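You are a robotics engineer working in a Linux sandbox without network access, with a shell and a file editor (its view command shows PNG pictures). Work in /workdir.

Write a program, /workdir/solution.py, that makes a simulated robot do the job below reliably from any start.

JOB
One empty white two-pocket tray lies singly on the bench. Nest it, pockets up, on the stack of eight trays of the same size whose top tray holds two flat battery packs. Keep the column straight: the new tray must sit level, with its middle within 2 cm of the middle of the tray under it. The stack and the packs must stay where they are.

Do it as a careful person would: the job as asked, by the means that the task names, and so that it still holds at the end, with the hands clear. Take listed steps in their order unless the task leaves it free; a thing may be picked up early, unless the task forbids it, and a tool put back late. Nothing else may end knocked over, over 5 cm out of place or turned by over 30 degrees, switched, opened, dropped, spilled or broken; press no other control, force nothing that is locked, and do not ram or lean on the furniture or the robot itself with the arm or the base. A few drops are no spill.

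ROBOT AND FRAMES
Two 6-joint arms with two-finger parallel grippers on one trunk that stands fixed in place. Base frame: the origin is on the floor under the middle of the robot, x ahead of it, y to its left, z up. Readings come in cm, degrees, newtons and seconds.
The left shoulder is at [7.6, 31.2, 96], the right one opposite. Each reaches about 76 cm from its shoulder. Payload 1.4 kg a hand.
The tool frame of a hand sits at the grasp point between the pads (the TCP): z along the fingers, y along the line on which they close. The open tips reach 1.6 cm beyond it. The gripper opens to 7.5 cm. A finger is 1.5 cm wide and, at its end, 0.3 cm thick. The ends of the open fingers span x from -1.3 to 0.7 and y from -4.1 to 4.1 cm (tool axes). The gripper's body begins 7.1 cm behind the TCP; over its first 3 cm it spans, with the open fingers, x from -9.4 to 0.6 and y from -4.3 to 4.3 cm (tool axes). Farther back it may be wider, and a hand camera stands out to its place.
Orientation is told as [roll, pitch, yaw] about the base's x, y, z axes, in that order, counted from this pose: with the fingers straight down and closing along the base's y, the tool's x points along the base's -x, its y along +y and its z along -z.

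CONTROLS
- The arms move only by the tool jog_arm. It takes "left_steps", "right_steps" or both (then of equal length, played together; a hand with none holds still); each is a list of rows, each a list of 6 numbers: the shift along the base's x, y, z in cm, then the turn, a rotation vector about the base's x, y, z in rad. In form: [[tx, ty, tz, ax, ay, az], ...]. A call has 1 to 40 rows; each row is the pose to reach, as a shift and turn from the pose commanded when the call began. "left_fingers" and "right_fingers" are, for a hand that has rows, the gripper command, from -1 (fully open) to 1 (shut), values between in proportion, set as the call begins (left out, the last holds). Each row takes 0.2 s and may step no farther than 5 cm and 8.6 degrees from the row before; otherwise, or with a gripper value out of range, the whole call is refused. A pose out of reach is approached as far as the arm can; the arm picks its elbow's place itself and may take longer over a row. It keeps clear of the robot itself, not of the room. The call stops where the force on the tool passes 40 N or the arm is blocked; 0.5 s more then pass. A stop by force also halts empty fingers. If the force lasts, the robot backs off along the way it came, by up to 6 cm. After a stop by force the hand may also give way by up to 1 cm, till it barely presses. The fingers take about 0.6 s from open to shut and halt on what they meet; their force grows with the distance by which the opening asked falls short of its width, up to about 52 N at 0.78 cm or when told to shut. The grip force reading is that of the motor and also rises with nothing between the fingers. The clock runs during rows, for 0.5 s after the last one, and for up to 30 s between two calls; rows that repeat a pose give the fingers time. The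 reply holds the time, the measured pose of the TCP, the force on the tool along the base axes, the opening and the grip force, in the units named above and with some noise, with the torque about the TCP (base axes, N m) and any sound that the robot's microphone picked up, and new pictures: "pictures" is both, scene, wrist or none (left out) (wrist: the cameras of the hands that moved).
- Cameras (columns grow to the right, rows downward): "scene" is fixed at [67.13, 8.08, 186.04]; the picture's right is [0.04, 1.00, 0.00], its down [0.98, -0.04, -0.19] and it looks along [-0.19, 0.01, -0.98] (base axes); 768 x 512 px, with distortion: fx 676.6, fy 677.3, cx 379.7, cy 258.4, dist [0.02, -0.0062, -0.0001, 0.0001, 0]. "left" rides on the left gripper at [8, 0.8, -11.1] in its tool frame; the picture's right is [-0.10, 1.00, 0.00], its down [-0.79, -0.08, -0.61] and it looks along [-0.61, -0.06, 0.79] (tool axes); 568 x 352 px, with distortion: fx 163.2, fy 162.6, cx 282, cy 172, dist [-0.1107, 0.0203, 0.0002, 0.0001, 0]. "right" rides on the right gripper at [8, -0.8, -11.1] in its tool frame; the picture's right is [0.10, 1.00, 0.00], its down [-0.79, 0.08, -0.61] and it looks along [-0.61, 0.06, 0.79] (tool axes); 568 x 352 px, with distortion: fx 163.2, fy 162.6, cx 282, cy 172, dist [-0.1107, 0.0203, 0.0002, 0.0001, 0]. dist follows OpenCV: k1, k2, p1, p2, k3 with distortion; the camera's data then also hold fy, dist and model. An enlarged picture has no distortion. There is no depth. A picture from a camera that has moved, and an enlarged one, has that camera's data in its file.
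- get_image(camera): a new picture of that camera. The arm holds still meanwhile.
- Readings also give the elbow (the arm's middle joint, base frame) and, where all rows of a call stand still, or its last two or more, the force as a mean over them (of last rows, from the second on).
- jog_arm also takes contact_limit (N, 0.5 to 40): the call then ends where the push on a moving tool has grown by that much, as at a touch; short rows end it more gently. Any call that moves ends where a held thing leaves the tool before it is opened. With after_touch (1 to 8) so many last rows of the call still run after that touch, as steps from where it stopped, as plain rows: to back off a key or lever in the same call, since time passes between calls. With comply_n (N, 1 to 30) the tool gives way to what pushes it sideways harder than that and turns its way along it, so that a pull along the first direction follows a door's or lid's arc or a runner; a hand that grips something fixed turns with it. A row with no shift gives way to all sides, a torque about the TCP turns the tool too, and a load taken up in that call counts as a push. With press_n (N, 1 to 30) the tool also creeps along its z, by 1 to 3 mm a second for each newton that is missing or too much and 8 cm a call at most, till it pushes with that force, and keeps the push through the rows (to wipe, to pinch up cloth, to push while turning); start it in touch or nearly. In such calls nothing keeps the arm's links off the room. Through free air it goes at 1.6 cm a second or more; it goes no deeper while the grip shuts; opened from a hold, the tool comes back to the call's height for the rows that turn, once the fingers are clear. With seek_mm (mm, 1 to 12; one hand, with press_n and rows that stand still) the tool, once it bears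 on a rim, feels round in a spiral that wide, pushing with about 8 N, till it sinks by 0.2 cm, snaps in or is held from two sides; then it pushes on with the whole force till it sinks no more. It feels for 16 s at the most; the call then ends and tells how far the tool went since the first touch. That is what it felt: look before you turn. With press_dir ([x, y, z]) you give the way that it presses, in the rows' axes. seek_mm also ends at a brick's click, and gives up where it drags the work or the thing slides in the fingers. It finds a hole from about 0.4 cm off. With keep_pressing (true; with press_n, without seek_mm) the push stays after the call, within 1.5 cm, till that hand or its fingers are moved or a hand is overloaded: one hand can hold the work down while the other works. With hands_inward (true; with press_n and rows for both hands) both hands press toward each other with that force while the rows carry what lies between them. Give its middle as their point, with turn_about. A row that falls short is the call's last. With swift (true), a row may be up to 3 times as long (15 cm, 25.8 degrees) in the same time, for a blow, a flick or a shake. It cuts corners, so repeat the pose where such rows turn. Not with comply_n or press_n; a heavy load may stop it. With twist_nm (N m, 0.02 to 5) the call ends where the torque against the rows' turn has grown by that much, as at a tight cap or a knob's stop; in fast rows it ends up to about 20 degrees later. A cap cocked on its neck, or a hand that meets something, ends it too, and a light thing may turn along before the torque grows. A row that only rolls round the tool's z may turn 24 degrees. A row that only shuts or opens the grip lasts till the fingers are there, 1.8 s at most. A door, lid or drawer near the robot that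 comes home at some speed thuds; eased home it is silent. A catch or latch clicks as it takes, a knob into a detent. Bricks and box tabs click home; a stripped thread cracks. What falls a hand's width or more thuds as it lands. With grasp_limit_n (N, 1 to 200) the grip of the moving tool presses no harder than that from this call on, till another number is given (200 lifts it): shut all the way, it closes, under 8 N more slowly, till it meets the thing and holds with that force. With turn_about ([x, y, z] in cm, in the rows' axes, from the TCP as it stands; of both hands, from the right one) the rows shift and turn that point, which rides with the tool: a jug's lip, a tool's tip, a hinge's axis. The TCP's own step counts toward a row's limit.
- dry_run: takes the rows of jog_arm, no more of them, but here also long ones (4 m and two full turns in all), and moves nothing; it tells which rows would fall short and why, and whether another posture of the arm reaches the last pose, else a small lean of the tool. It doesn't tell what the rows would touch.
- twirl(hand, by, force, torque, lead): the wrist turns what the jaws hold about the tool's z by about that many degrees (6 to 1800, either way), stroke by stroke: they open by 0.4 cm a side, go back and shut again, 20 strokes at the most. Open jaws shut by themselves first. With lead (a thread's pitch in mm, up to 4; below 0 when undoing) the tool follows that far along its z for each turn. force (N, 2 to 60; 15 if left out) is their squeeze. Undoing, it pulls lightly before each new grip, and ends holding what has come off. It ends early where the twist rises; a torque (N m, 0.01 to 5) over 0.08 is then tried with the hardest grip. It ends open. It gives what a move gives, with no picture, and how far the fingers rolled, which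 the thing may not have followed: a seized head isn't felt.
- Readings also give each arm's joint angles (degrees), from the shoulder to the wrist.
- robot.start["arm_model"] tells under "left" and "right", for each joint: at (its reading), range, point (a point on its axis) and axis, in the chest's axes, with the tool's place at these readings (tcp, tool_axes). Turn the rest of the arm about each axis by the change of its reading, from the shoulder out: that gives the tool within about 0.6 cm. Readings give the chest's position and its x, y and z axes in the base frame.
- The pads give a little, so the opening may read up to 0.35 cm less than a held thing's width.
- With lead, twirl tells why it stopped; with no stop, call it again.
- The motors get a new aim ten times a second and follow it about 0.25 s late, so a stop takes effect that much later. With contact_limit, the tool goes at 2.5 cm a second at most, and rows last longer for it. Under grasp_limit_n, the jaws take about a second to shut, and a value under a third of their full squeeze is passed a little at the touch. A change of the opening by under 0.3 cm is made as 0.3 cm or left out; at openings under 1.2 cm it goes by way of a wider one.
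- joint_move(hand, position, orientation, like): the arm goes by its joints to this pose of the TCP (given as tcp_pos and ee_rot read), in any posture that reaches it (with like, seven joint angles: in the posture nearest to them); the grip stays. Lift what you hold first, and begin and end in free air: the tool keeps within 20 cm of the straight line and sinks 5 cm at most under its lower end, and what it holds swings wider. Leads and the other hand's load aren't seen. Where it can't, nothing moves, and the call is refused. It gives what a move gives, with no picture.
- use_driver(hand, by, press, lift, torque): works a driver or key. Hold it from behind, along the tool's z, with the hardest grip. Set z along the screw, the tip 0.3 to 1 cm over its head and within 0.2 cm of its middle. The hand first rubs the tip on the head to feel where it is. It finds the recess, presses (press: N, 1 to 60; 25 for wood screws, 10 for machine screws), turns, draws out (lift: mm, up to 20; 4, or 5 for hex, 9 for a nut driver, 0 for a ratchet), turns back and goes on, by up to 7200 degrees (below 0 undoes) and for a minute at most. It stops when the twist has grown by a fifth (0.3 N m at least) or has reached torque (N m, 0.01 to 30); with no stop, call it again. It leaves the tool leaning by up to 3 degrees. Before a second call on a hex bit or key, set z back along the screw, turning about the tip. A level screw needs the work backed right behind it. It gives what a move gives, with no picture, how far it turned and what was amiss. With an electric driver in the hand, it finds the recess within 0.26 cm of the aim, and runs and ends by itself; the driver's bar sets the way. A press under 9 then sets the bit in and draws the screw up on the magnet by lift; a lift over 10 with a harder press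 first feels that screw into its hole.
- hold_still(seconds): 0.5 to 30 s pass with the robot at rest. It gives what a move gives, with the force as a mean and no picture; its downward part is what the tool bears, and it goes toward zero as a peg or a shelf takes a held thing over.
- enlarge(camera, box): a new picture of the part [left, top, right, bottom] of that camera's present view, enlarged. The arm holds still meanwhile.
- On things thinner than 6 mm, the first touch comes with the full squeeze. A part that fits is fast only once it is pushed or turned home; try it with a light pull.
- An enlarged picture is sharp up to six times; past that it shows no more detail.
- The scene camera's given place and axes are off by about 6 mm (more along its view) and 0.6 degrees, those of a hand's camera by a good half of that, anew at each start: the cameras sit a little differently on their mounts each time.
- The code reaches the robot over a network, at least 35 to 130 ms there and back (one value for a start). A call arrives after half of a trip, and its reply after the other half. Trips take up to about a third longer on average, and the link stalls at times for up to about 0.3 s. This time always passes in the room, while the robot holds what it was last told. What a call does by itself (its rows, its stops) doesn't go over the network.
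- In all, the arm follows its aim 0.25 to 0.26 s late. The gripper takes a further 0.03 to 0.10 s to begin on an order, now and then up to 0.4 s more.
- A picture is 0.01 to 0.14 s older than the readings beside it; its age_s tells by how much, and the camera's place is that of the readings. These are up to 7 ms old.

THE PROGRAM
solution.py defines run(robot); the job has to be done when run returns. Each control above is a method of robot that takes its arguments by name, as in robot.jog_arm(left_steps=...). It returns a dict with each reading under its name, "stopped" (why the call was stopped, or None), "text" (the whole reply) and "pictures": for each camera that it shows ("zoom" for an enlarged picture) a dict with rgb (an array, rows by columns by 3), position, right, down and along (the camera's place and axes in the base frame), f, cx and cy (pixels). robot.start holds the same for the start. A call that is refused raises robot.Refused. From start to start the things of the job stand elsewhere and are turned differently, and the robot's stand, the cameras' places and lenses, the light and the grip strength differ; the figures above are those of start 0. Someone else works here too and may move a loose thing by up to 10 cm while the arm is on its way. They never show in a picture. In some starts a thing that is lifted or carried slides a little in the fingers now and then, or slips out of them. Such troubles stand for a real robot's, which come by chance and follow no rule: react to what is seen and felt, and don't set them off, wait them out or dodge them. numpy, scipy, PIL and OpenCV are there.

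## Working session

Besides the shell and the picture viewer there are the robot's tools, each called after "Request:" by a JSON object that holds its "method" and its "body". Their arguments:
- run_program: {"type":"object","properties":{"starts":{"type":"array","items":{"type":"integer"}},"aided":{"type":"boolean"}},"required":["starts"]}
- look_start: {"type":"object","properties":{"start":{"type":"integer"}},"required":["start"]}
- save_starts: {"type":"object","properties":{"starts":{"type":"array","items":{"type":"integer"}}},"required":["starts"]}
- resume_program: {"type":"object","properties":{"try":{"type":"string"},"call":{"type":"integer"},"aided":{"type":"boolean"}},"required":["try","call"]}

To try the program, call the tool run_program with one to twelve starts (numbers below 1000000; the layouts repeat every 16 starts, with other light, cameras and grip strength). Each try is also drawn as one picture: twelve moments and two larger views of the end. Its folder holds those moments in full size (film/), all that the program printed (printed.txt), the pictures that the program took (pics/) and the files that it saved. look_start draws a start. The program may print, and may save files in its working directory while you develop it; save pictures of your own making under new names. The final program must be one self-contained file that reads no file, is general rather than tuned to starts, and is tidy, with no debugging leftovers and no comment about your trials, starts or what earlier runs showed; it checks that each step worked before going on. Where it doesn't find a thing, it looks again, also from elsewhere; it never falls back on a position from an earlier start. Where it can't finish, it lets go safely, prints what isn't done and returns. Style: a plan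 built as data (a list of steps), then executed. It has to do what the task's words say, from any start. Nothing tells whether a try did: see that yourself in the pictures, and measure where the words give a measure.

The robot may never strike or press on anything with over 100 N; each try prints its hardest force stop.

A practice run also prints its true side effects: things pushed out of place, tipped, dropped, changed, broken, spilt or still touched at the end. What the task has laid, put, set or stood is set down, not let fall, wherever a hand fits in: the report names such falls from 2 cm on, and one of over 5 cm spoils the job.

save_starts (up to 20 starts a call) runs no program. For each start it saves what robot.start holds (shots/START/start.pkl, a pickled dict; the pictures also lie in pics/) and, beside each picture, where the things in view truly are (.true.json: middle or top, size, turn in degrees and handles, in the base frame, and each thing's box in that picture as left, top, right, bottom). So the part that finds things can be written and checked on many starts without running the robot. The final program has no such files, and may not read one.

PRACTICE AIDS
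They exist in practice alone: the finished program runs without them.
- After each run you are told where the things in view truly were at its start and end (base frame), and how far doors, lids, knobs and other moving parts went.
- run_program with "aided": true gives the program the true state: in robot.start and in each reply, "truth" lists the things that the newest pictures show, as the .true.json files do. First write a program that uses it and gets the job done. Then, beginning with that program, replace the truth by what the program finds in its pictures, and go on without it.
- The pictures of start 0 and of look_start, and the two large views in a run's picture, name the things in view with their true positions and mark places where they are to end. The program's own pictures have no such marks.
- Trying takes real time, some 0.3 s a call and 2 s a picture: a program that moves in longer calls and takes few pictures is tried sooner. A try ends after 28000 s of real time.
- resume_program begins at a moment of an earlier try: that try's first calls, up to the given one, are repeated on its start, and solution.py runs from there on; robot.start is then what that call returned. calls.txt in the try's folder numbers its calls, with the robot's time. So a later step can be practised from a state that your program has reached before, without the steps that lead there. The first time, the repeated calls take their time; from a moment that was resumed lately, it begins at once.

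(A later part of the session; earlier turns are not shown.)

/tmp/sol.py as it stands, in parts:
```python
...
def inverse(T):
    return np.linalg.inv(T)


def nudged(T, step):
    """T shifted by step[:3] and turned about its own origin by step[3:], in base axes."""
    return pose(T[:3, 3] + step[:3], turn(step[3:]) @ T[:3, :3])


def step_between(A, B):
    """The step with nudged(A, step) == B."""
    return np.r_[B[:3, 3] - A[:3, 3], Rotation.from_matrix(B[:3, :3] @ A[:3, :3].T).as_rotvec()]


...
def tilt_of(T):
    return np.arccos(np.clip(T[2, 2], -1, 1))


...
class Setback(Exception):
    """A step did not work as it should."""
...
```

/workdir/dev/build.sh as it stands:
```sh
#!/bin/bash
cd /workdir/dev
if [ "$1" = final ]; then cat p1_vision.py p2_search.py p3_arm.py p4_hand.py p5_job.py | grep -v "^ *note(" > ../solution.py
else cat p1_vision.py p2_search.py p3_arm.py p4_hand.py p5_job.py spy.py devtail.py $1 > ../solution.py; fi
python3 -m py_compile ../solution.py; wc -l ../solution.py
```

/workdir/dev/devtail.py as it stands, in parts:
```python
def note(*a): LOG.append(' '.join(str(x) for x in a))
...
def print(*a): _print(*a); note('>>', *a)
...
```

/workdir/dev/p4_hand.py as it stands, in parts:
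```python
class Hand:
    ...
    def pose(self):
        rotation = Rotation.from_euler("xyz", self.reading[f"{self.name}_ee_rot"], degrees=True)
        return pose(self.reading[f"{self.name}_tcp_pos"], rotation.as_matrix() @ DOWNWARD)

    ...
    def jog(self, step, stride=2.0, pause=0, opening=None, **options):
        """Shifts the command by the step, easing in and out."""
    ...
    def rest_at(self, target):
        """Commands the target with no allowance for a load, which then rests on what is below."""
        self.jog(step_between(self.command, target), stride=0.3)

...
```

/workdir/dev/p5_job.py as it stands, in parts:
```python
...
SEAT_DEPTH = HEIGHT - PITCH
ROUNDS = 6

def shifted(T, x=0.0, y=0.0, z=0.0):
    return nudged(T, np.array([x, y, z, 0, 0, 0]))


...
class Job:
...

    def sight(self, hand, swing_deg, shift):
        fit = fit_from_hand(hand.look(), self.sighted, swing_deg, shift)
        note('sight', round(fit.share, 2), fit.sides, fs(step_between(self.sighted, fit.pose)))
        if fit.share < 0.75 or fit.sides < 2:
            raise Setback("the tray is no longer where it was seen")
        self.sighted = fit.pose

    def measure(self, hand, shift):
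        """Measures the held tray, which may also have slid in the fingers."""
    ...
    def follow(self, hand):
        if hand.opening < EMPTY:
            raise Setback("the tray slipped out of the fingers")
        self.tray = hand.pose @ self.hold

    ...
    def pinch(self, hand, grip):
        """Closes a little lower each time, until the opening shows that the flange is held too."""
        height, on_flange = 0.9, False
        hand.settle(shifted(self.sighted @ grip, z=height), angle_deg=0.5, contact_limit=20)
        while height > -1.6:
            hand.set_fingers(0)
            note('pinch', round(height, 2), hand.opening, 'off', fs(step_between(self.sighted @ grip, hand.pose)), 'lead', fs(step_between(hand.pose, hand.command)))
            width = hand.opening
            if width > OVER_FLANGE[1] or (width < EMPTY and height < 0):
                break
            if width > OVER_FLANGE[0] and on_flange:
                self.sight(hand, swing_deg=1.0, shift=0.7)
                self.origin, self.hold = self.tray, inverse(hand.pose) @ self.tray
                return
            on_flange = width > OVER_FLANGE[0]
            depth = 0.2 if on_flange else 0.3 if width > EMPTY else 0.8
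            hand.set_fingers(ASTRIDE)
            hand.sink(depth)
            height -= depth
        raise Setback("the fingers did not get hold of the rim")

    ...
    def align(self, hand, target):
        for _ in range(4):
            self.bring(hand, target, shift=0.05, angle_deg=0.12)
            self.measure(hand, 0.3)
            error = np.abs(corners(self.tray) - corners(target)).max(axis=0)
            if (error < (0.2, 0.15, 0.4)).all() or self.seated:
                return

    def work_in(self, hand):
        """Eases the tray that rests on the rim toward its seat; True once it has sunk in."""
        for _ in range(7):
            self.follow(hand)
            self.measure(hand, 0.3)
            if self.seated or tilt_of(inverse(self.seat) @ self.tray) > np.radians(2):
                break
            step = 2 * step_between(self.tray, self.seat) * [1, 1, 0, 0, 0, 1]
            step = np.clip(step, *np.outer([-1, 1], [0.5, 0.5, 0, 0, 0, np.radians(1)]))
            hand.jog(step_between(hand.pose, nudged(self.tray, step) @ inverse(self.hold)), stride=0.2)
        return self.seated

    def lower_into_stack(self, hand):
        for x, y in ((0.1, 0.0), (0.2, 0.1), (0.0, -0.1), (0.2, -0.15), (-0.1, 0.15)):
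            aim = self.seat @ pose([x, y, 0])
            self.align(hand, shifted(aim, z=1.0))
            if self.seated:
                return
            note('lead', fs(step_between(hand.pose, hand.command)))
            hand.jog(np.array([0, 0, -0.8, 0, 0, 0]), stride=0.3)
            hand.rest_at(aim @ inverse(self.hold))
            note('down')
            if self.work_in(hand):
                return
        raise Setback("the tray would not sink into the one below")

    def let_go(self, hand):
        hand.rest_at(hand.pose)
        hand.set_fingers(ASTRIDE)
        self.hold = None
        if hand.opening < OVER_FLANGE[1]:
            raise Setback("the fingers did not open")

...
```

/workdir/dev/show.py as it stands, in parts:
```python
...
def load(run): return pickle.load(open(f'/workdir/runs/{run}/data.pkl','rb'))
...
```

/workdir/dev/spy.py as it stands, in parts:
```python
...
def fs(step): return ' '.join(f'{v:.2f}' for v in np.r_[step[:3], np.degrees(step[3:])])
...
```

```bash
cd /workdir && for s in 11 7; do echo "== $s"; cut -c1-170 runs/016_start$s/notes.txt | grep -v "^stack"; done
```

```text
== 11
bench 1.0 5 57.26 20.37 75.01 0.16 0.13 -0.54 [0. 0.]
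truth [57.9, 20.5, 76.8] 0 [76.0, 77.7]
sight 1.0 4 0.61 -1.45 1.19 -2.80 -2.13 -0.03
sight 1.0 3 -0.17 0.14 0.05 0.03 -0.08 0.13
pinch 0.9 0.0 off -0.06 0.11 0.82 0.05 -0.07 0.09 lead 0.01 0.03 -0.15 0.27 0.50 -0.20
pinch 0.1 0.84 off -0.00 0.05 -0.03 0.05 0.23 0.08 lead -0.05 0.09 -0.33 0.27 0.20 -0.19
pinch -0.2 0.84 off 0.07 0.07 -0.30 0.05 0.23 -0.32 lead -0.12 0.07 -0.44 0.27 0.20 0.21
pinch -0.5 1.12 off 0.09 0.00 -0.64 0.15 -0.27 -0.40 lead -0.14 0.14 -0.52 0.18 0.70 0.29
pinch -0.7 1.12 off 0.36 0.01 -0.72 0.04 -0.77 -0.17 lead -0.41 0.13 -1.00 0.28 1.20 0.07
sight 1.0 2 0.16 -0.20 0.18 -0.17 -0.42 -0.73
bench 1.0 5 57.45 11.07 74.99 0.14 0.00 -2.93 [0. 0.]
truth [58.2, 11.2, 76.8] -2 [76.0, 77.7]
sight 1.0 3 0.08 0.54 -1.14 1.49 3.83 3.60
sight 0.5 1 -0.01 -0.00 -0.03 0.03 0.18 -0.06
>> Could not reach for the tray: the tray is no longer where it was seen.
bench 1.0 5 67.15 9.53 74.97 0.24 0.13 -3.01 [0. 0.]
truth [67.9, 9.8, 76.8] -2 [76.0, 77.7]
sight 1.0 4 0.59 -1.56 1.38 -2.99 -1.78 -0.01
sight 1.0 3 0.06 0.37 -0.08 0.23 0.01 0.51
pinch 0.9 0.84 off -0.36 0.19 0.27 0.40 0.70 0.13 lead 0.18 0.06 0.09 -0.04 -0.42 0.08
pinch 0.6 0.84 off -0.39 0.29 -0.16 0.40 0.70 0.23 lead 0.21 -0.04 0.00 -0.04 -0.42 -0.02
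pinch 0.3 1.12 off -0.48 0.29 -0.50 0.40 0.80 0.23 lead 0.30 -0.04 0.04 -0.05 -0.52 -0.01
pinch 0.1 1.12 off -0.27 0.14 -0.53 0.08 0.31 0.15 lead 0.09 0.11 -0.45 0.27 -0.04 0.07
sight 1.0 2 -0.47 -0.25 0.33 -0.31 -0.56 -0.16
bench 1.0 5 57.02 11.21 75.01 0.16 -0.00 -1.89 [0. 0.]
truth [57.7, 11.4, 76.8] -1 [76.0, 77.7]
sight 1.0 3 0.05 0.53 -1.17 1.43 3.87 3.52
sight 0.92 3 1.00 0.02 0.09 0.44 -0.01 -0.63
pinch 0.9 0.84 off 0.14 0.26 0.94 0.63 -0.23 0.24 lead -0.02 -0.23 -0.43 -0.20 0.34 -0.15
pinch 0.6 1.1 off 0.05 0.20 0.45 0.54 0.17 0.25 lead 0.07 -0.17 -0.57 -0.11 -0.06 -0.16
pinch 0.4 1.1 off 0.11 0.30 0.34 0.73 -0.07 0.27 lead 0.01 -0.27 -0.97 -0.30 0.18 -0.17
sight 0.88 1 0.22 -0.28 0.49 0.05 -1.55 -0.36
>> Could not pinch its rim: the tray is no longer where it was seen.
bench 1.0 5 57.48 11.21 75.01 0.17 0.01 -1.93 [0. 0.]
truth [58.2, 11.4, 76.8] -1 [76.0, 77.7]
sight 1.0 3 0.08 0.58 -1.16 1.46 3.86 3.45
sight 0.92 2 0.97 -0.05 0.10 0.30 -0.03 -0.57
pinch 0.9 1.12 off -0.13 -0.26 0.42 -0.43 0.46 -0.21 lead 0.12 -0.13 0.04 0.12 0.01 -0.17
pinch 0.7 1.1 off -0.07 -0.14 0.44 -0.14 0.37 -0.17 lead 0.06 -0.25 -0.52 -0.18 0.11 -0.21
sight 0.88 1 0.10 -0.36 0.42 0.06 -1.10 -0.59
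>> Could not pinch its rim: the tray is no longer where it was seen.
bench 1.0 5 57.41 11.05 75.01 0.18 0.03 -2.14 [0. 0.]
truth [58.1, 11.2, 76.8] -2 [76.0, 77.7]
sight 1.0 3 0.07 0.52 -1.15 1.50 3.90 3.51
sight 0.85 3 0.60 -0.14 0.12 0.31 -0.20 -0.65
pinch 0.9 0.84 off 0.06 -0.03 0.61 -0.19 0.02 -0.11 lead -0.05 -0.20 -0.39 -0.17 0.57 -0.10
pinch 0.6 1.12 off 0.02 0.01 0.33 -0.09 0.09 -0.05 lead -0.01 -0.24 -0.79 -0.27 0.49 -0.16
pinch 0.4 1.1 off 0.39 0.18 0.24 0.79 -0.41 -0.02 lead -0.38 -0.41 -1.27 -1.15 0.99 -0.18
sight 1.0 2 0.57 -0.14 0.58 0.01 -2.25 -0.45
  m 40 0.11 chg 0.21 -0.21 0.31 -0.08 -2.35 -0.45 | rel -7.82 29.63 3.68 0.37 -2.77 -0.51 | [58.4, 11.1, 91.3] -2 [89.5, 93.1] 1.1
  m 38 0.12 chg -0.32 -0.25 -0.60 -2.40 1.64 2.30 | rel -0.37 -0.20 2.25 -2.58 1.82 2.50 | [65.0, -18.8, 89.7] 1 [87.7, 91.6] 1.1
  m 40 0.1 chg -0.00 -0.05 0.19 0.27 -0.32 -0.02 | rel 0.08 -0.04 1.38 0.45 -0.28 -0.01 | [65.5, -18.7, 88.7] -2 [87.7, 89.7] 1.1
  m 38 0.11 chg 0.10 -0.25 -0.04 0.01 -0.01 -0.27 | rel 0.06 -0.33 0.71 -0.22 0.12 -0.35 | [65.4, -19.0, 88.1] -2 [87.1, 89.0] 1.1
  m 38 0.11 chg -0.02 -0.07 0.01 -0.04 0.02 -0.00 | rel 0.19 -0.06 1.11 -0.17 -0.17 -0.01 | [65.6, -18.7, 88.5] -2 [87.6, 89.4] 1.1
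lead 0.55 0.40 0.32 0.56 -1.61 0.75
down
  m 39 0.11 chg 0.06 0.10 0.09 0.08 -0.21 0.04 | rel 0.36 -0.04 0.14 -0.09 -0.60 -0.16 | [65.7, -18.7, 87.5] -2 [86.5, 88.5] 1.1
  m 39 0.11 chg 0.02 -0.00 0.04 0.02 -0.05 0.02 | rel 0.22 -0.01 0.10 -0.07 -0.80 0.03 | [65.6, -18.7, 87.5] -2 [86.4, 88.5] 1.1
  m 39 0.1 chg 0.00 -0.08 0.03 -0.09 -0.05 -0.14 | rel 0.06 -0.03 0.20 -0.06 -1.16 0.03 | [65.4, -18.7, 87.5] -2 [86.4, 88.7] 1.1
  m 39 0.1 chg 0.01 -0.00 0.00 -0.01 -0.01 0.07 | rel 0.05 -0.03 0.28 -0.08 -1.47 0.04 | [65.4, -18.7, 87.6] -2 [86.4, 88.9] 1.1
  m 39 0.1 chg 0.03 0.02 0.04 -0.09 -0.01 -0.07 | rel 0.04 -0.03 0.34 -0.07 -1.64 0.04 | [65.4, -18.7, 87.7] -2 [86.4, 89.0] 1.1
  m 39 0.1 chg -0.01 0.03 0.02 0.02 0.03 0.08 | rel 0.02 -0.01 0.38 -0.05 -1.69 0.05 | [65.4, -18.7, 87.7] -2 [86.4, 89.0] 1.1
  m 39 0.1 chg 0.00 -0.01 0.02 -0.01 -0.01 0.00 | rel -0.00 -0.04 0.43 -0.06 -1.85 -0.07 | [65.4, -18.7, 87.7] -2 [86.4, 89.1] 1.1
  m 39 0.11 chg -0.17 0.22 -0.15 0.00 0.12 0.12 | rel 0.22 0.31 0.95 -0.02 -0.08 -0.02 | [65.6, -18.4, 88.3] -2 [87.4, 89.2] 1.1
  m 40 0.1 chg 0.00 0.02 -0.10 0.01 0.02 0.12 | rel 0.22 0.14 0.67 0.20 0.09 0.23 | [65.6, -18.5, 88.0] -2 [87.1, 89.0] 1.1
lead 0.33 0.16 0.60 0.35 -1.38 0.18
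down
  m 39 0.1 chg 0.08 -0.11 0.06 0.03 -0.06 -0.06 | rel 0.27 0.08 0.29 0.13 -0.19 0.17 | [65.7, -18.6, 87.7] -2 [86.8, 88.6] 1.1
  m 38 0.1 chg -0.00 0.10 0.10 0.01 -0.12 0.07 | rel 0.26 0.02 0.14 0.12 -0.84 -0.01 | [65.6, -18.7, 87.5] -2 [86.4, 88.6] 1.1
  m 39 0.1 chg -0.00 -0.07 0.02 -0.11 0.00 -0.10 | rel -0.27 -0.12 0.09 0.01 -0.69 -0.18 | [65.1, -18.8, 87.4] -2 [86.4, 88.5] 1.1
  m 39 0.11 chg -0.00 -0.04 -0.04 0.06 0.06 -0.04 | rel -0.35 -0.14 0.02 -0.11 0.06 -0.23 | [65.0, -18.8, 87.3] -2 [86.4, 88.2] 1.1
at stack 1.0 5 -0.35 -0.11 0.03 -0.23 -0.05 -0.25 [0. 0.]
truth [65.0, -18.8, 87.3] -2 [86.4, 88.2]
>> The tray is nested on the stack.
== 7
bench 1.0 5 55.90 17.10 75.61 -0.75 0.03 0.57 [0. 0.]
truth [55.1, 18.2, 76.8] 0 [76.0, 77.7]
sight 1.0 3 -1.10 0.26 0.26 -2.48 -0.39 -0.95
sight 0.9 2 -0.06 0.09 -0.12 0.33 0.04 -0.01
pinch 0.9 0.83 off 0.10 0.00 0.89 0.25 0.15 -0.01 lead -0.02 -0.23 -0.14 -0.02 -0.10 -0.02
pinch 0.6 0.85 off 0.30 -0.19 0.60 -0.05 -0.35 0.01 lead -0.22 -0.04 -0.41 0.28 0.39 -0.03
pinch 0.3 0.85 off 0.27 -0.19 0.23 -0.05 -0.25 -0.09 lead -0.19 -0.04 -0.41 0.28 0.29 0.07
pinch 0.0 1.12 off 0.23 -0.16 -0.17 0.05 0.05 -0.01 lead -0.15 -0.07 -0.44 0.18 -0.01 -0.02
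pinch -0.2 1.13 off 0.35 -0.24 -0.22 0.24 -0.75 0.12 lead -0.27 0.01 -0.93 -0.02 0.79 -0.15
sight 1.0 2 0.26 -0.04 0.17 0.02 -0.72 -0.33
bench 1.0 5 52.02 9.87 75.70 -0.69 -0.02 -1.23 [0. 0.]
truth [51.2, 11.0, 76.8] -2 [76.0, 77.7]
sight 0.95 3 -0.64 0.98 0.00 0.09 -1.13 -1.82
sight 0.5 1 -0.09 -0.31 -0.49 -0.78 0.90 -0.35
>> Could not reach for the tray: the tray is no longer where it was seen.
bench 1.0 5 59.37 6.76 75.65 -0.66 -0.15 -1.36 [0. 0.]
truth [58.4, 7.8, 76.8] -2 [76.0, 77.7]
sight 1.0 3 -1.41 0.29 0.21 -2.94 -0.11 -1.10
sight 1.0 3 0.10 0.32 0.09 0.10 -0.27 0.33
pinch 0.9 0.83 off 0.16 -0.03 0.94 0.22 -0.13 -0.14 lead 0.06 0.21 -0.28 0.43 0.31 0.60
pinch 0.6 0.85 off 0.25 -0.02 0.63 0.22 -0.03 0.05 lead -0.03 0.20 -0.39 0.42 0.22 0.40
pinch 0.3 0.85 off 0.18 0.09 0.28 0.53 0.26 0.14 lead 0.04 0.09 -0.34 0.11 -0.07 0.31
pinch 0.0 0.85 off 0.37 -0.01 -0.01 0.22 -0.13 0.26 lead -0.15 0.19 -0.63 0.43 0.32 0.20
pinch -0.3 1.13 off 0.44 -0.05 -0.28 0.31 -0.43 0.47 lead -0.22 0.23 -0.83 0.33 0.62 -0.02
pinch -0.5 1.13 off 0.61 -0.08 -0.35 0.10 -0.63 0.58 lead -0.39 0.26 -1.28 0.54 0.81 -0.12
sight 1.0 2 0.51 0.12 0.03 0.19 -0.60 -0.18
TEXT 106 stopped in row 4 (left hand): the held thing left the tool; the commanded pose is now the measured one []
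>> Could not carry the tray into the right hand's reach: stopped in row 4 (left hand): the held thing left the tool; the commanded pose is now the measured one.
bench 1.0 5 55.03 9.78 75.70 -0.69 0.01 -0.72 [0. 0.]
truth [54.2, 10.9, 76.8] -1 [76.0, 77.7]
sight 1.0 3 -1.42 0.20 0.13 -2.57 -0.03 -1.06
sight 1.0 2 0.07 0.43 0.04 0.23 -0.19 0.27
pinch 0.9 0.85 off 0.01 0.09 0.75 0.23 -0.04 -0.08 lead 0.35 0.07 0.10 -0.21 -0.34 0.25
pinch 0.6 0.85 off 0.34 -0.12 0.50 -0.39 -0.72 -0.05 lead 0.02 0.28 -0.39 0.41 0.35 0.22
pinch 0.3 0.85 off 0.50 -0.23 0.17 -0.50 -1.02 -0.03 lead -0.14 0.39 -0.60 0.51 0.64 0.21
pinch 0.0 1.13 off 0.44 -0.15 -0.22 -0.40 -0.92 0.06 lead -0.08 0.31 -0.51 0.41 0.55 0.11
pinch -0.2 1.13 off 0.70 -0.21 -0.28 -0.41 -1.52 0.09 lead -0.34 0.37 -0.96 0.43 1.15 0.09
sight 1.0 2 0.60 -0.13 0.32 -0.07 -1.23 -0.59
bench 1.0 5 52.04 9.95 75.70 -0.71 -0.04 -1.19 [0. 0.]
truth [51.2, 11.1, 76.8] -2 [76.0, 77.7]
sight 1.0 3 -0.58 0.82 0.20 0.40 -0.17 -1.85
sight 0.92 3 -0.11 0.04 0.05 0.03 -0.12 -0.07
pinch 0.9 0.85 off -0.16 0.08 0.66 -0.13 0.28 0.01 lead -0.01 -0.25 -0.13 -0.29 -0.00 -0.14
pinch 0.6 1.12 off -0.13 0.20 0.47 0.36 0.08 -0.09 lead -0.04 -0.37 -0.62 -0.78 0.20 -0.04
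pinch 0.4 1.12 off 0.00 0.28 0.37 0.55 -0.19 -0.14 lead -0.17 -0.45 -0.98 -0.97 0.47 0.01
sight 1.0 2 0.90 0.09 0.40 -0.01 -1.55 -0.13
TEXT 191 stopped in row 4 (right hand): the held thing left the tool; the commanded pose is now the measured one []
>> Could not lift the tray: stopped in row 4 (right hand): the held thing left the tool; the commanded pose is now the measured one.
bench 1.0 5 52.59 10.00 75.70 -0.70 -0.01 -1.04 [0. 0.]
truth [51.7, 11.1, 76.8] -2 [76.0, 77.7]
sight 1.0 3 -0.58 0.79 0.22 0.39 -0.17 -1.82
sight 0.92 3 -0.03 -0.04 0.02 -0.03 -0.04 -0.26
pinch 0.9 0.83 off -0.04 0.07 0.90 0.14 0.11 0.18 lead 0.15 0.04 -0.24 -0.14 0.02 -0.07
pinch 0.6 0.83 off 0.16 0.24 0.78 0.71 -0.35 0.13 lead -0.05 -0.13 -0.81 -0.71 0.48 -0.01
pinch 0.3 1.12 off 0.09 0.21 0.36 0.42 -0.16 0.13 lead 0.02 -0.10 -0.69 -0.42 0.29 -0.01
pinch 0.1 1.12 off 0.32 0.41 0.34 1.10 -0.63 0.07 lead -0.21 -0.30 -1.16 -1.10 0.75 0.05
sight 0.89 2 0.83 -0.16 0.61 0.09 -1.91 0.35
  m 39 0.1 chg 0.91 0.46 0.39 -0.60 -2.83 0.23 | rel -3.60 30.17 3.61 -0.50 -2.72 0.08 | [52.7, 11.5, 90.9] -2 [89.1, 92.6] 1.12
  m 36 0.14 chg 0.19 0.23 0.75 0.95 -0.49 -0.25 | rel 0.21 0.27 3.77 1.08 -0.48 -0.10 | [55.5, -18.5, 91.1] -2 [89.9, 92.3] 1.12
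  m 37 0.12 chg 0.04 -0.21 0.12 0.15 -0.06 -0.22 | rel 0.13 -0.25 0.82 -0.03 0.15 -0.25 | [55.5, -19.0, 88.2] -2 [87.2, 89.1] 1.12
  m 37 0.12 chg -0.02 -0.05 -0.04 0.03 0.11 -0.13 | rel 0.05 0.02 0.86 -0.00 0.16 0.07 | [55.4, -18.7, 88.2] -2 [87.2, 89.1] 1.12
lead 0.90 0.34 0.80 0.62 -2.40 0.47
down
  m 37 0.12 chg 0.05 0.01 0.05 -0.02 -0.08 0.11 | rel -0.16 0.02 0.09 -0.02 0.17 0.03 | [55.2, -18.7, 87.4] -2 [86.5, 88.3] 1.12
at stack 1.0 5 -0.17 0.03 0.01 0.26 -0.10 0.03 [0. 0.]
truth [55.2, -18.7, 87.3] -2 [86.4, 88.2]
>> The tray is nested on the stack.
```

```bash
cd /workdir && for s in 1 3; do echo "== $s"; cut -c1-170 runs/016_start$s/notes.txt | grep -v "^stack"; done
```

```text
== 1
bench 1.0 5 66.73 25.55 77.42 0.03 0.26 -0.15 [0. 0.]
truth [66.0, 25.6, 76.8] 0 [76.0, 77.7]
sight 1.0 3 -0.19 -0.97 1.18 2.26 -2.81 -3.84
sight 1.0 3 -0.28 -0.23 0.05 -0.34 0.17 0.21
pinch 0.9 0.82 off 0.10 0.03 0.87 0.07 -0.32 0.12 lead -0.32 0.00 -0.58 0.19 0.87 0.04
pinch 0.6 0.84 off 0.00 0.01 0.39 0.28 -0.24 0.02 lead -0.22 0.02 -0.52 -0.02 0.78 0.14
pinch 0.3 1.12 off -0.14 0.06 -0.04 0.40 0.06 0.14 lead -0.08 -0.03 -0.55 -0.14 0.49 0.03
pinch 0.1 1.13 off 0.12 0.02 -0.14 0.16 -0.53 0.11 lead -0.34 0.01 -0.87 0.10 1.07 0.05
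sight 1.0 2 -0.02 -0.10 0.17 -0.09 -0.49 -0.23
bench 1.0 5 55.94 11.37 77.49 -0.38 -0.19 -2.17 [0. 0.]
truth [55.3, 11.4, 76.8] -2 [76.0, 77.7]
sight 1.0 3 -0.88 0.49 -0.17 1.08 1.27 2.27
sight 0.67 2 -0.30 1.17 1.03 2.59 -0.55 1.30
>> Could not reach for the tray: the tray is no longer where it was seen.
bench 1.0 5 61.75 18.78 77.50 -0.37 -0.25 -1.93 [0. 0.]
truth [61.0, 18.8, 76.8] -2 [76.0, 77.7]
sight 1.0 3 -0.08 -1.27 1.21 1.79 -3.37 -3.75
sight 1.0 3 -0.39 -0.20 0.09 -0.39 0.17 0.14
pinch 0.9 0.82 off 0.04 0.04 0.86 -0.15 -0.48 0.07 lead -0.28 -0.20 -0.50 0.14 0.86 0.08
pinch 0.6 0.84 off -0.12 -0.01 0.24 -0.04 -0.39 -0.03 lead -0.12 -0.15 -0.24 0.04 0.77 0.18
pinch 0.3 1.13 off -0.22 -0.04 0.00 0.01 0.11 0.08 lead -0.02 -0.12 -0.52 -0.01 0.27 0.06
pinch 0.1 1.13 off 0.02 -0.15 -0.08 0.05 -0.50 0.17 lead -0.26 -0.01 -0.97 -0.06 0.88 -0.02
sight 1.0 2 -0.12 -0.14 0.16 -0.16 -0.32 -0.11
bench 1.0 5 55.55 11.10 77.48 -0.39 -0.17 -1.96 [0. 0.]
truth [54.9, 11.2, 76.8] -2 [76.0, 77.7]
sight 1.0 3 -0.85 0.39 -0.24 1.07 1.40 2.36
sight 0.92 3 0.35 -0.10 0.05 0.10 -0.00 -0.40
pinch 0.9 0.82 off -0.04 -0.01 0.87 -0.13 0.22 -0.23 lead 0.14 -0.27 -0.44 -0.35 0.26 -0.46
pinch 0.6 0.82 off -0.04 0.02 0.41 0.07 0.13 -0.19 lead 0.14 -0.30 -0.54 -0.54 0.35 -0.51
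pinch 0.3 1.12 off 0.03 0.08 0.16 0.27 0.13 -0.28 lead 0.07 -0.36 -0.78 -0.74 0.35 -0.41
pinch 0.1 1.11 off 0.13 0.23 0.21 0.77 0.03 -0.54 lead -0.03 -0.51 -1.40 -1.24 0.45 -0.16
sight 1.0 2 0.39 -0.21 0.40 0.09 -1.24 -0.05
  m 43 0.1 chg 0.16 0.16 -0.03 -0.65 -1.60 -0.35 | rel -6.10 30.02 3.64 -0.03 -2.14 -0.32 | [55.2, 11.4, 91.0] -2 [89.5, 92.6] 1.11
  m 41 0.09 chg -0.14 -0.03 0.37 -0.25 0.77 0.84 | rel -0.05 -0.14 3.32 -0.22 0.90 0.67 | [60.4, -18.9, 90.5] -1 [89.4, 91.7] 1.11
  m 41 0.08 chg 0.06 -0.31 0.03 0.06 -0.11 -0.35 | rel -0.03 -0.40 0.75 0.05 0.29 -0.40 | [60.4, -19.1, 88.0] -2 [87.0, 89.0] 1.11
  m 41 0.08 chg 0.02 0.01 -0.04 -0.06 0.11 0.06 | rel 0.15 0.15 0.94 -0.32 0.14 0.20 | [60.6, -18.6, 88.2] -2 [87.2, 89.2] 1.11
  m 40 0.09 chg -0.04 0.20 -0.09 0.01 0.04 0.18 | rel 0.11 0.23 1.09 -0.01 -0.15 0.27 | [60.5, -18.5, 88.3] -2 [87.4, 89.2] 1.11
  m 40 0.09 chg -0.03 0.10 0.05 -0.05 0.01 0.15 | rel -0.04 0.08 1.13 -0.06 0.02 0.13 | [60.4, -18.6, 88.4] -2 [87.5, 89.3] 1.11
lead 0.95 0.06 0.65 0.86 -2.28 0.18
down
  m 40 0.09 chg 0.03 -0.01 0.07 0.04 -0.15 0.08 | rel -0.18 -0.13 0.07 -0.12 0.13 -0.03 | [60.2, -18.8, 87.3] -2 [86.4, 88.3] 1.11
at stack 1.0 5 -0.18 -0.12 0.05 -0.19 -0.08 -0.01 [0. 0.]
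truth [60.2, -18.8, 87.3] -2 [86.4, 88.2]
>> The tray is nested on the stack.
== 3
bench 1.0 5 48.76 19.50 77.32 0.61 -0.19 0.20 [0. 0.]
truth [48.4, 18.3, 76.8] 0 [76.0, 77.7]
sight 1.0 3 -0.74 -1.30 0.17 0.32 0.27 -0.91
sight 0.92 3 0.37 0.12 -0.02 0.11 -0.06 -0.21
pinch 0.9 0.84 off -0.08 0.09 0.88 0.07 -0.13 -0.03 lead 0.07 -0.14 -0.54 -0.46 0.15 -0.16
pinch 0.6 1.1 off -0.08 0.02 0.59 -0.13 0.12 -0.05 lead 0.07 -0.07 -0.61 -0.27 -0.10 -0.14
pinch 0.4 1.1 off -0.04 0.22 0.41 0.27 -0.21 0.01 lead 0.03 -0.27 -0.82 -0.66 0.23 -0.20
sight 0.89 2 0.29 -0.08 0.43 -0.02 -1.60 0.09
  m 35 0.13 chg 0.15 0.08 0.63 0.66 -2.34 0.31 | rel -7.83 37.19 3.91 1.40 -2.60 0.17 | [48.8, 18.6, 91.3] -2 [89.4, 93.2] 1.1
  m 39 0.1 chg -0.13 0.32 0.45 1.21 -0.26 -0.17 | rel -0.19 0.44 3.45 1.12 0.10 -0.05 | [55.2, -18.3, 90.7] -2 [89.6, 91.9] 1.1
  m 39 0.1 chg 0.02 -0.01 0.08 0.04 -0.06 -0.04 | rel 0.04 -0.16 0.81 -0.33 0.20 -0.03 | [55.4, -18.9, 88.1] -2 [87.0, 89.1] 1.1
  m 39 0.1 chg 0.02 0.00 -0.05 -0.02 0.05 0.01 | rel 0.09 -0.01 0.92 0.04 0.06 0.06 | [55.5, -18.7, 88.2] -2 [87.2, 89.1] 1.1
lead 0.69 0.22 0.50 0.89 -1.49 0.50
down
  m 39 0.1 chg 0.04 -0.18 0.11 0.03 -0.13 -0.15 | rel 0.14 -0.06 0.34 0.07 -0.15 -0.15 | [55.5, -18.8, 87.6] -2 [86.7, 88.5] 1.1
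  m 39 0.1 chg 0.03 -0.00 -0.02 -0.03 -0.09 -0.03 | rel 0.18 -0.04 0.28 0.13 -0.50 -0.15 | [55.6, -18.8, 87.5] -2 [86.5, 88.5] 1.1
  m 39 0.1 chg 0.01 -0.06 0.04 -0.06 -0.17 -0.06 | rel 0.04 -0.07 0.12 -0.02 -0.58 -0.05 | [55.4, -18.8, 87.4] -2 [86.4, 88.4] 1.1
  m 39 0.1 chg 0.01 -0.03 0.01 0.02 -0.03 -0.07 | rel 0.04 -0.08 0.17 -0.01 -0.77 -0.03 | [55.4, -18.8, 87.4] -2 [86.4, 88.5] 1.1
  m 39 0.1 chg 0.01 -0.01 -0.03 -0.00 0.03 0.06 | rel 0.03 -0.08 0.20 -0.02 -0.91 -0.09 | [55.4, -18.8, 87.5] -2 [86.4, 88.6] 1.1
  m 39 0.1 chg -0.01 -0.01 -0.00 -0.00 0.03 -0.09 | rel 0.00 0.03 0.24 -0.03 -1.04 -0.09 | [55.4, -18.7, 87.5] -2 [86.4, 88.7] 1.1
  m 39 0.1 chg -0.01 0.02 -0.01 0.00 0.03 0.01 | rel -0.01 0.03 0.23 -0.03 -1.01 -0.07 | [55.4, -18.7, 87.5] -2 [86.4, 88.6] 1.1
  m 39 0.1 chg -0.05 0.14 -0.01 -0.01 0.08 0.18 | rel 0.24 0.23 1.13 0.11 0.04 0.09 | [55.7, -18.5, 88.4] -2 [87.5, 89.3] 1.1
lead 0.34 0.25 0.02 0.79 -1.15 0.46
down
  m 39 0.1 chg -0.02 0.06 0.05 0.07 -0.08 0.00 | rel 0.22 0.22 0.38 0.17 -0.20 0.08 | [55.6, -18.5, 87.6] -2 [86.7, 88.6] 1.1
  m 39 0.1 chg -0.02 0.11 -0.01 0.09 -0.12 0.13 | rel 0.21 0.27 0.37 0.85 -0.75 0.22 | [55.6, -18.5, 87.6] -2 [86.4, 88.9] 1.1
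  m 39 0.1 chg 0.03 -0.01 -0.00 -0.27 -0.01 -0.03 | rel -0.35 -0.11 0.17 0.39 -0.44 0.12 | [55.0, -18.8, 87.4] -2 [86.4, 88.5] 1.1
  m 39 0.1 chg -0.01 -0.01 0.03 -0.03 -0.03 0.06 | rel -0.35 -0.13 0.15 0.36 -0.39 0.04 | [55.0, -18.9, 87.4] -2 [86.4, 88.4] 1.1
  m 39 0.1 chg 0.00 -0.08 0.07 -0.04 -0.09 0.00 | rel -0.09 -0.10 0.14 0.24 -0.23 -0.09 | [55.3, -18.8, 87.4] -2 [86.4, 88.3] 1.1
  m 39 0.1 chg 0.00 -0.07 0.03 -0.05 -0.09 -0.04 | rel -0.07 -0.10 0.10 0.00 -0.07 -0.06 | [55.3, -18.8, 87.3] -2 [86.5, 88.2] 1.1
at stack 1.0 5 -0.05 -0.08 0.06 -0.17 -0.11 -0.01 [0. 0.]
truth [55.3, -18.8, 87.3] -2 [86.4, 88.2]
>> The tray is nested on the stack.
```

```bash
cd /workdir && cat dev/show.py | head -40; python3 - <<'E'
import pickle, numpy as np, cv2
D=pickle.load(open('runs/016_start11/data.pkl','rb'))
R=[d for d in D if d['name']=='right']
print([(d['n'],d['reading']['right_gripper_width']) for d in R])
ims=[R[i]['pic']['rgb'] for i in (0,1,3,4)]
m=np.vstack([np.hstack(ims[:2]),np.hstack(ims[2:])])
cv2.imwrite('/tmp/m.png',m[...,::-1])
E
```

```text
import sys,pickle
from PIL import Image, ImageDraw
def load(run): return pickle.load(open(f'/workdir/runs/{run}/data.pkl','rb'))
def mont(ims,cols,out='/workdir/pics/z.png',scale=1):
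    ims=[(Image.fromarray(a).resize((int(a.shape[1]*scale),int(a.shape[0]*scale))),t) for a,t in ims]
    w=max(i.size[0] for i,_ in ims);h=max(i.size[1] for i,_ in ims)
    im=Image.new('RGB',(w*cols,h*((len(ims)+cols-1)//cols)))
    for k,(i,t) in enumerate(ims):
        ImageDraw.Draw(i).text((4,4),t,fill=(255,255,0)); im.paste(i,((k%cols)*w,(k//cols)*h))
    im.save(out)
[(57, 3.6), (61, 3.6), (115, 3.6), (119, 3.6), (132, 1.1), (144, 3.6), (148, 3.6), (159, 1.1), (171, 3.6), (175, 3.6), (191, 1.1)]
```

View /tmp/m.png

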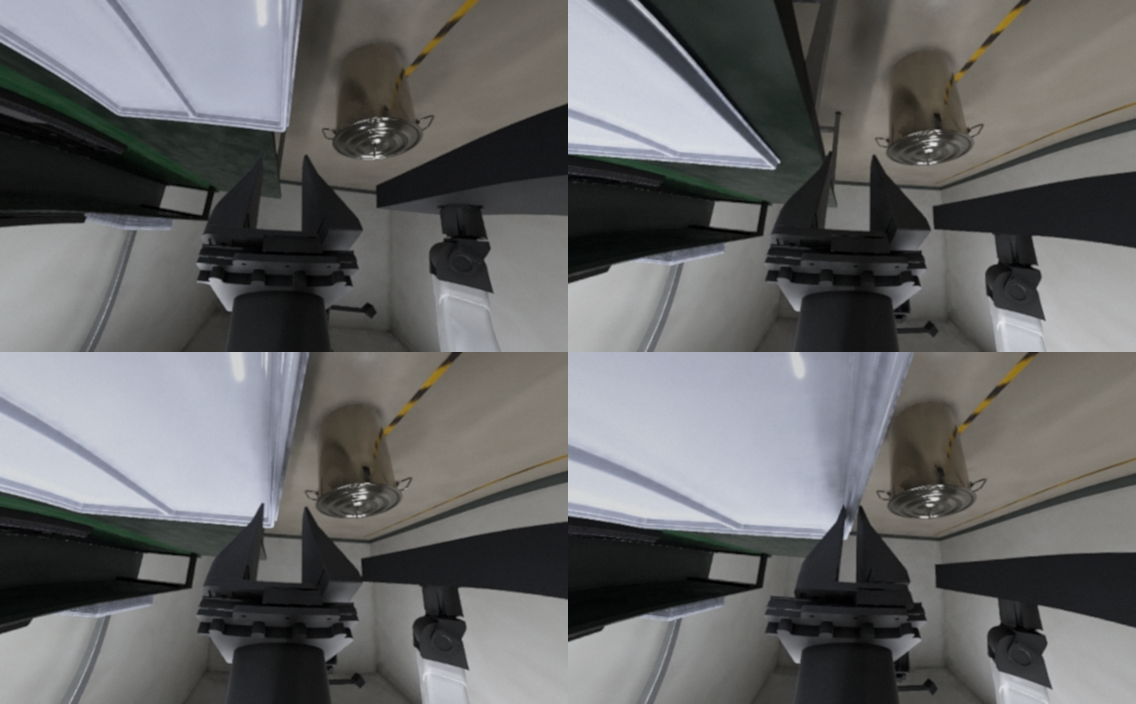

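```bash
cd /workdir/dev && python3 - <<'E'
s=open('p5_job.py').read()
s=s.replace("def sight(self, hand, swing_deg, shift):","def sight(self, hand, swing_deg, shift, sides=2):").replace("if fit.share < 0.75 or fit.sides < 2:","if fit.share < 0.75 or fit.sides < sides:")
s=s.replace("self.sight(hand, swing_deg=1.0, shift=0.7)","self.sight(hand, swing_deg=1.0, shift=0.7, sides=1)")
a=s.index("    def work_in(self"); b=s.index("    def let_go(self")
s=s[:a]+'''    def work_in(self, hand):
        """Eases the tray that rests on the rim toward its seat; True once it has sunk in."""
        most = np.array([0.4, 0.4, 0, *np.radians([0.7, 0.7, 1.0])])
        for _ in range(7):
            self.follow(hand)
            self.measure(hand, 0.3)
            if self.seated or tilt_of(inverse(self.seat) @ self.tray) > np.radians(2):
                break
            error = step_between(self.tray, self.seat)
            step = np.clip(error * [2, 2, 0, 1, 1, 2], -most, most)
            slid = nudged(self.tray, step * [1, 1, 0, 0, 0, 1]) @ inverse(self.hold)
            hand.jog(step_between(hand.pose, slid) + step * [0, 0, 0, 1, 1, 0], stride=0.2)
        return self.seated

    def lower_into_stack(self, hand):
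        for x, y in ((0, 0), (0, 0), (-0.15, 0.1), (0.15, -0.1)):
            aim = self.seat @ pose([x, y, 0])
            self.align(hand, shifted(aim, z=1.0))
            if self.seated:
                return
            note('lead', fs(step_between(hand.pose, hand.command)))
            hand.jog(np.array([0, 0, -0.8, 0, 0, 0]), stride=0.3)
            hand.rest_at(aim @ inverse(self.hold))
            note('down')
            if self.work_in(hand):
                return
        raise Setback("the tray would not sink into the one below")

'''+s[b:]
s=s.replace("ROUNDS = 6","ROUNDS = 10")
open('p5_job.py','w').write(s)
E
./build.sh
cat > /workdir/dev/sumup.py <<'E'
import sys,glob,re
for d in sorted(glob.glob(f'/workdir/runs/{sys.argv[1]}_start*'),key=lambda p:int(p.split('start')[1])):
    L=open(d+'/notes.txt').read().split('\n')
    print('==',d.split('/')[-1])
    down=False
    for l in L:
        if l.startswith('down'): down=True; print('   down'); continue
        if l.startswith('lead'): print('   before',last.split('| rel')[1]); continue
        if l.startswith('  m'):
            last=l
            if down: print('     ',l.split()[1],l.split('| rel')[1])
            continue
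        down=False
        if l.startswith('pinch'): p=l; continue
        if l.startswith(('TEXT','>>','at stack','truth','lookout')): print('  ',l[:150])
        if l.startswith('sight') and float(l.split()[1])<0.85: print('  ',l)
        if l.startswith('bench') and float(l.split()[1])<0.95: print('  ',l)
E
```

```text
946 ../solution.py
```

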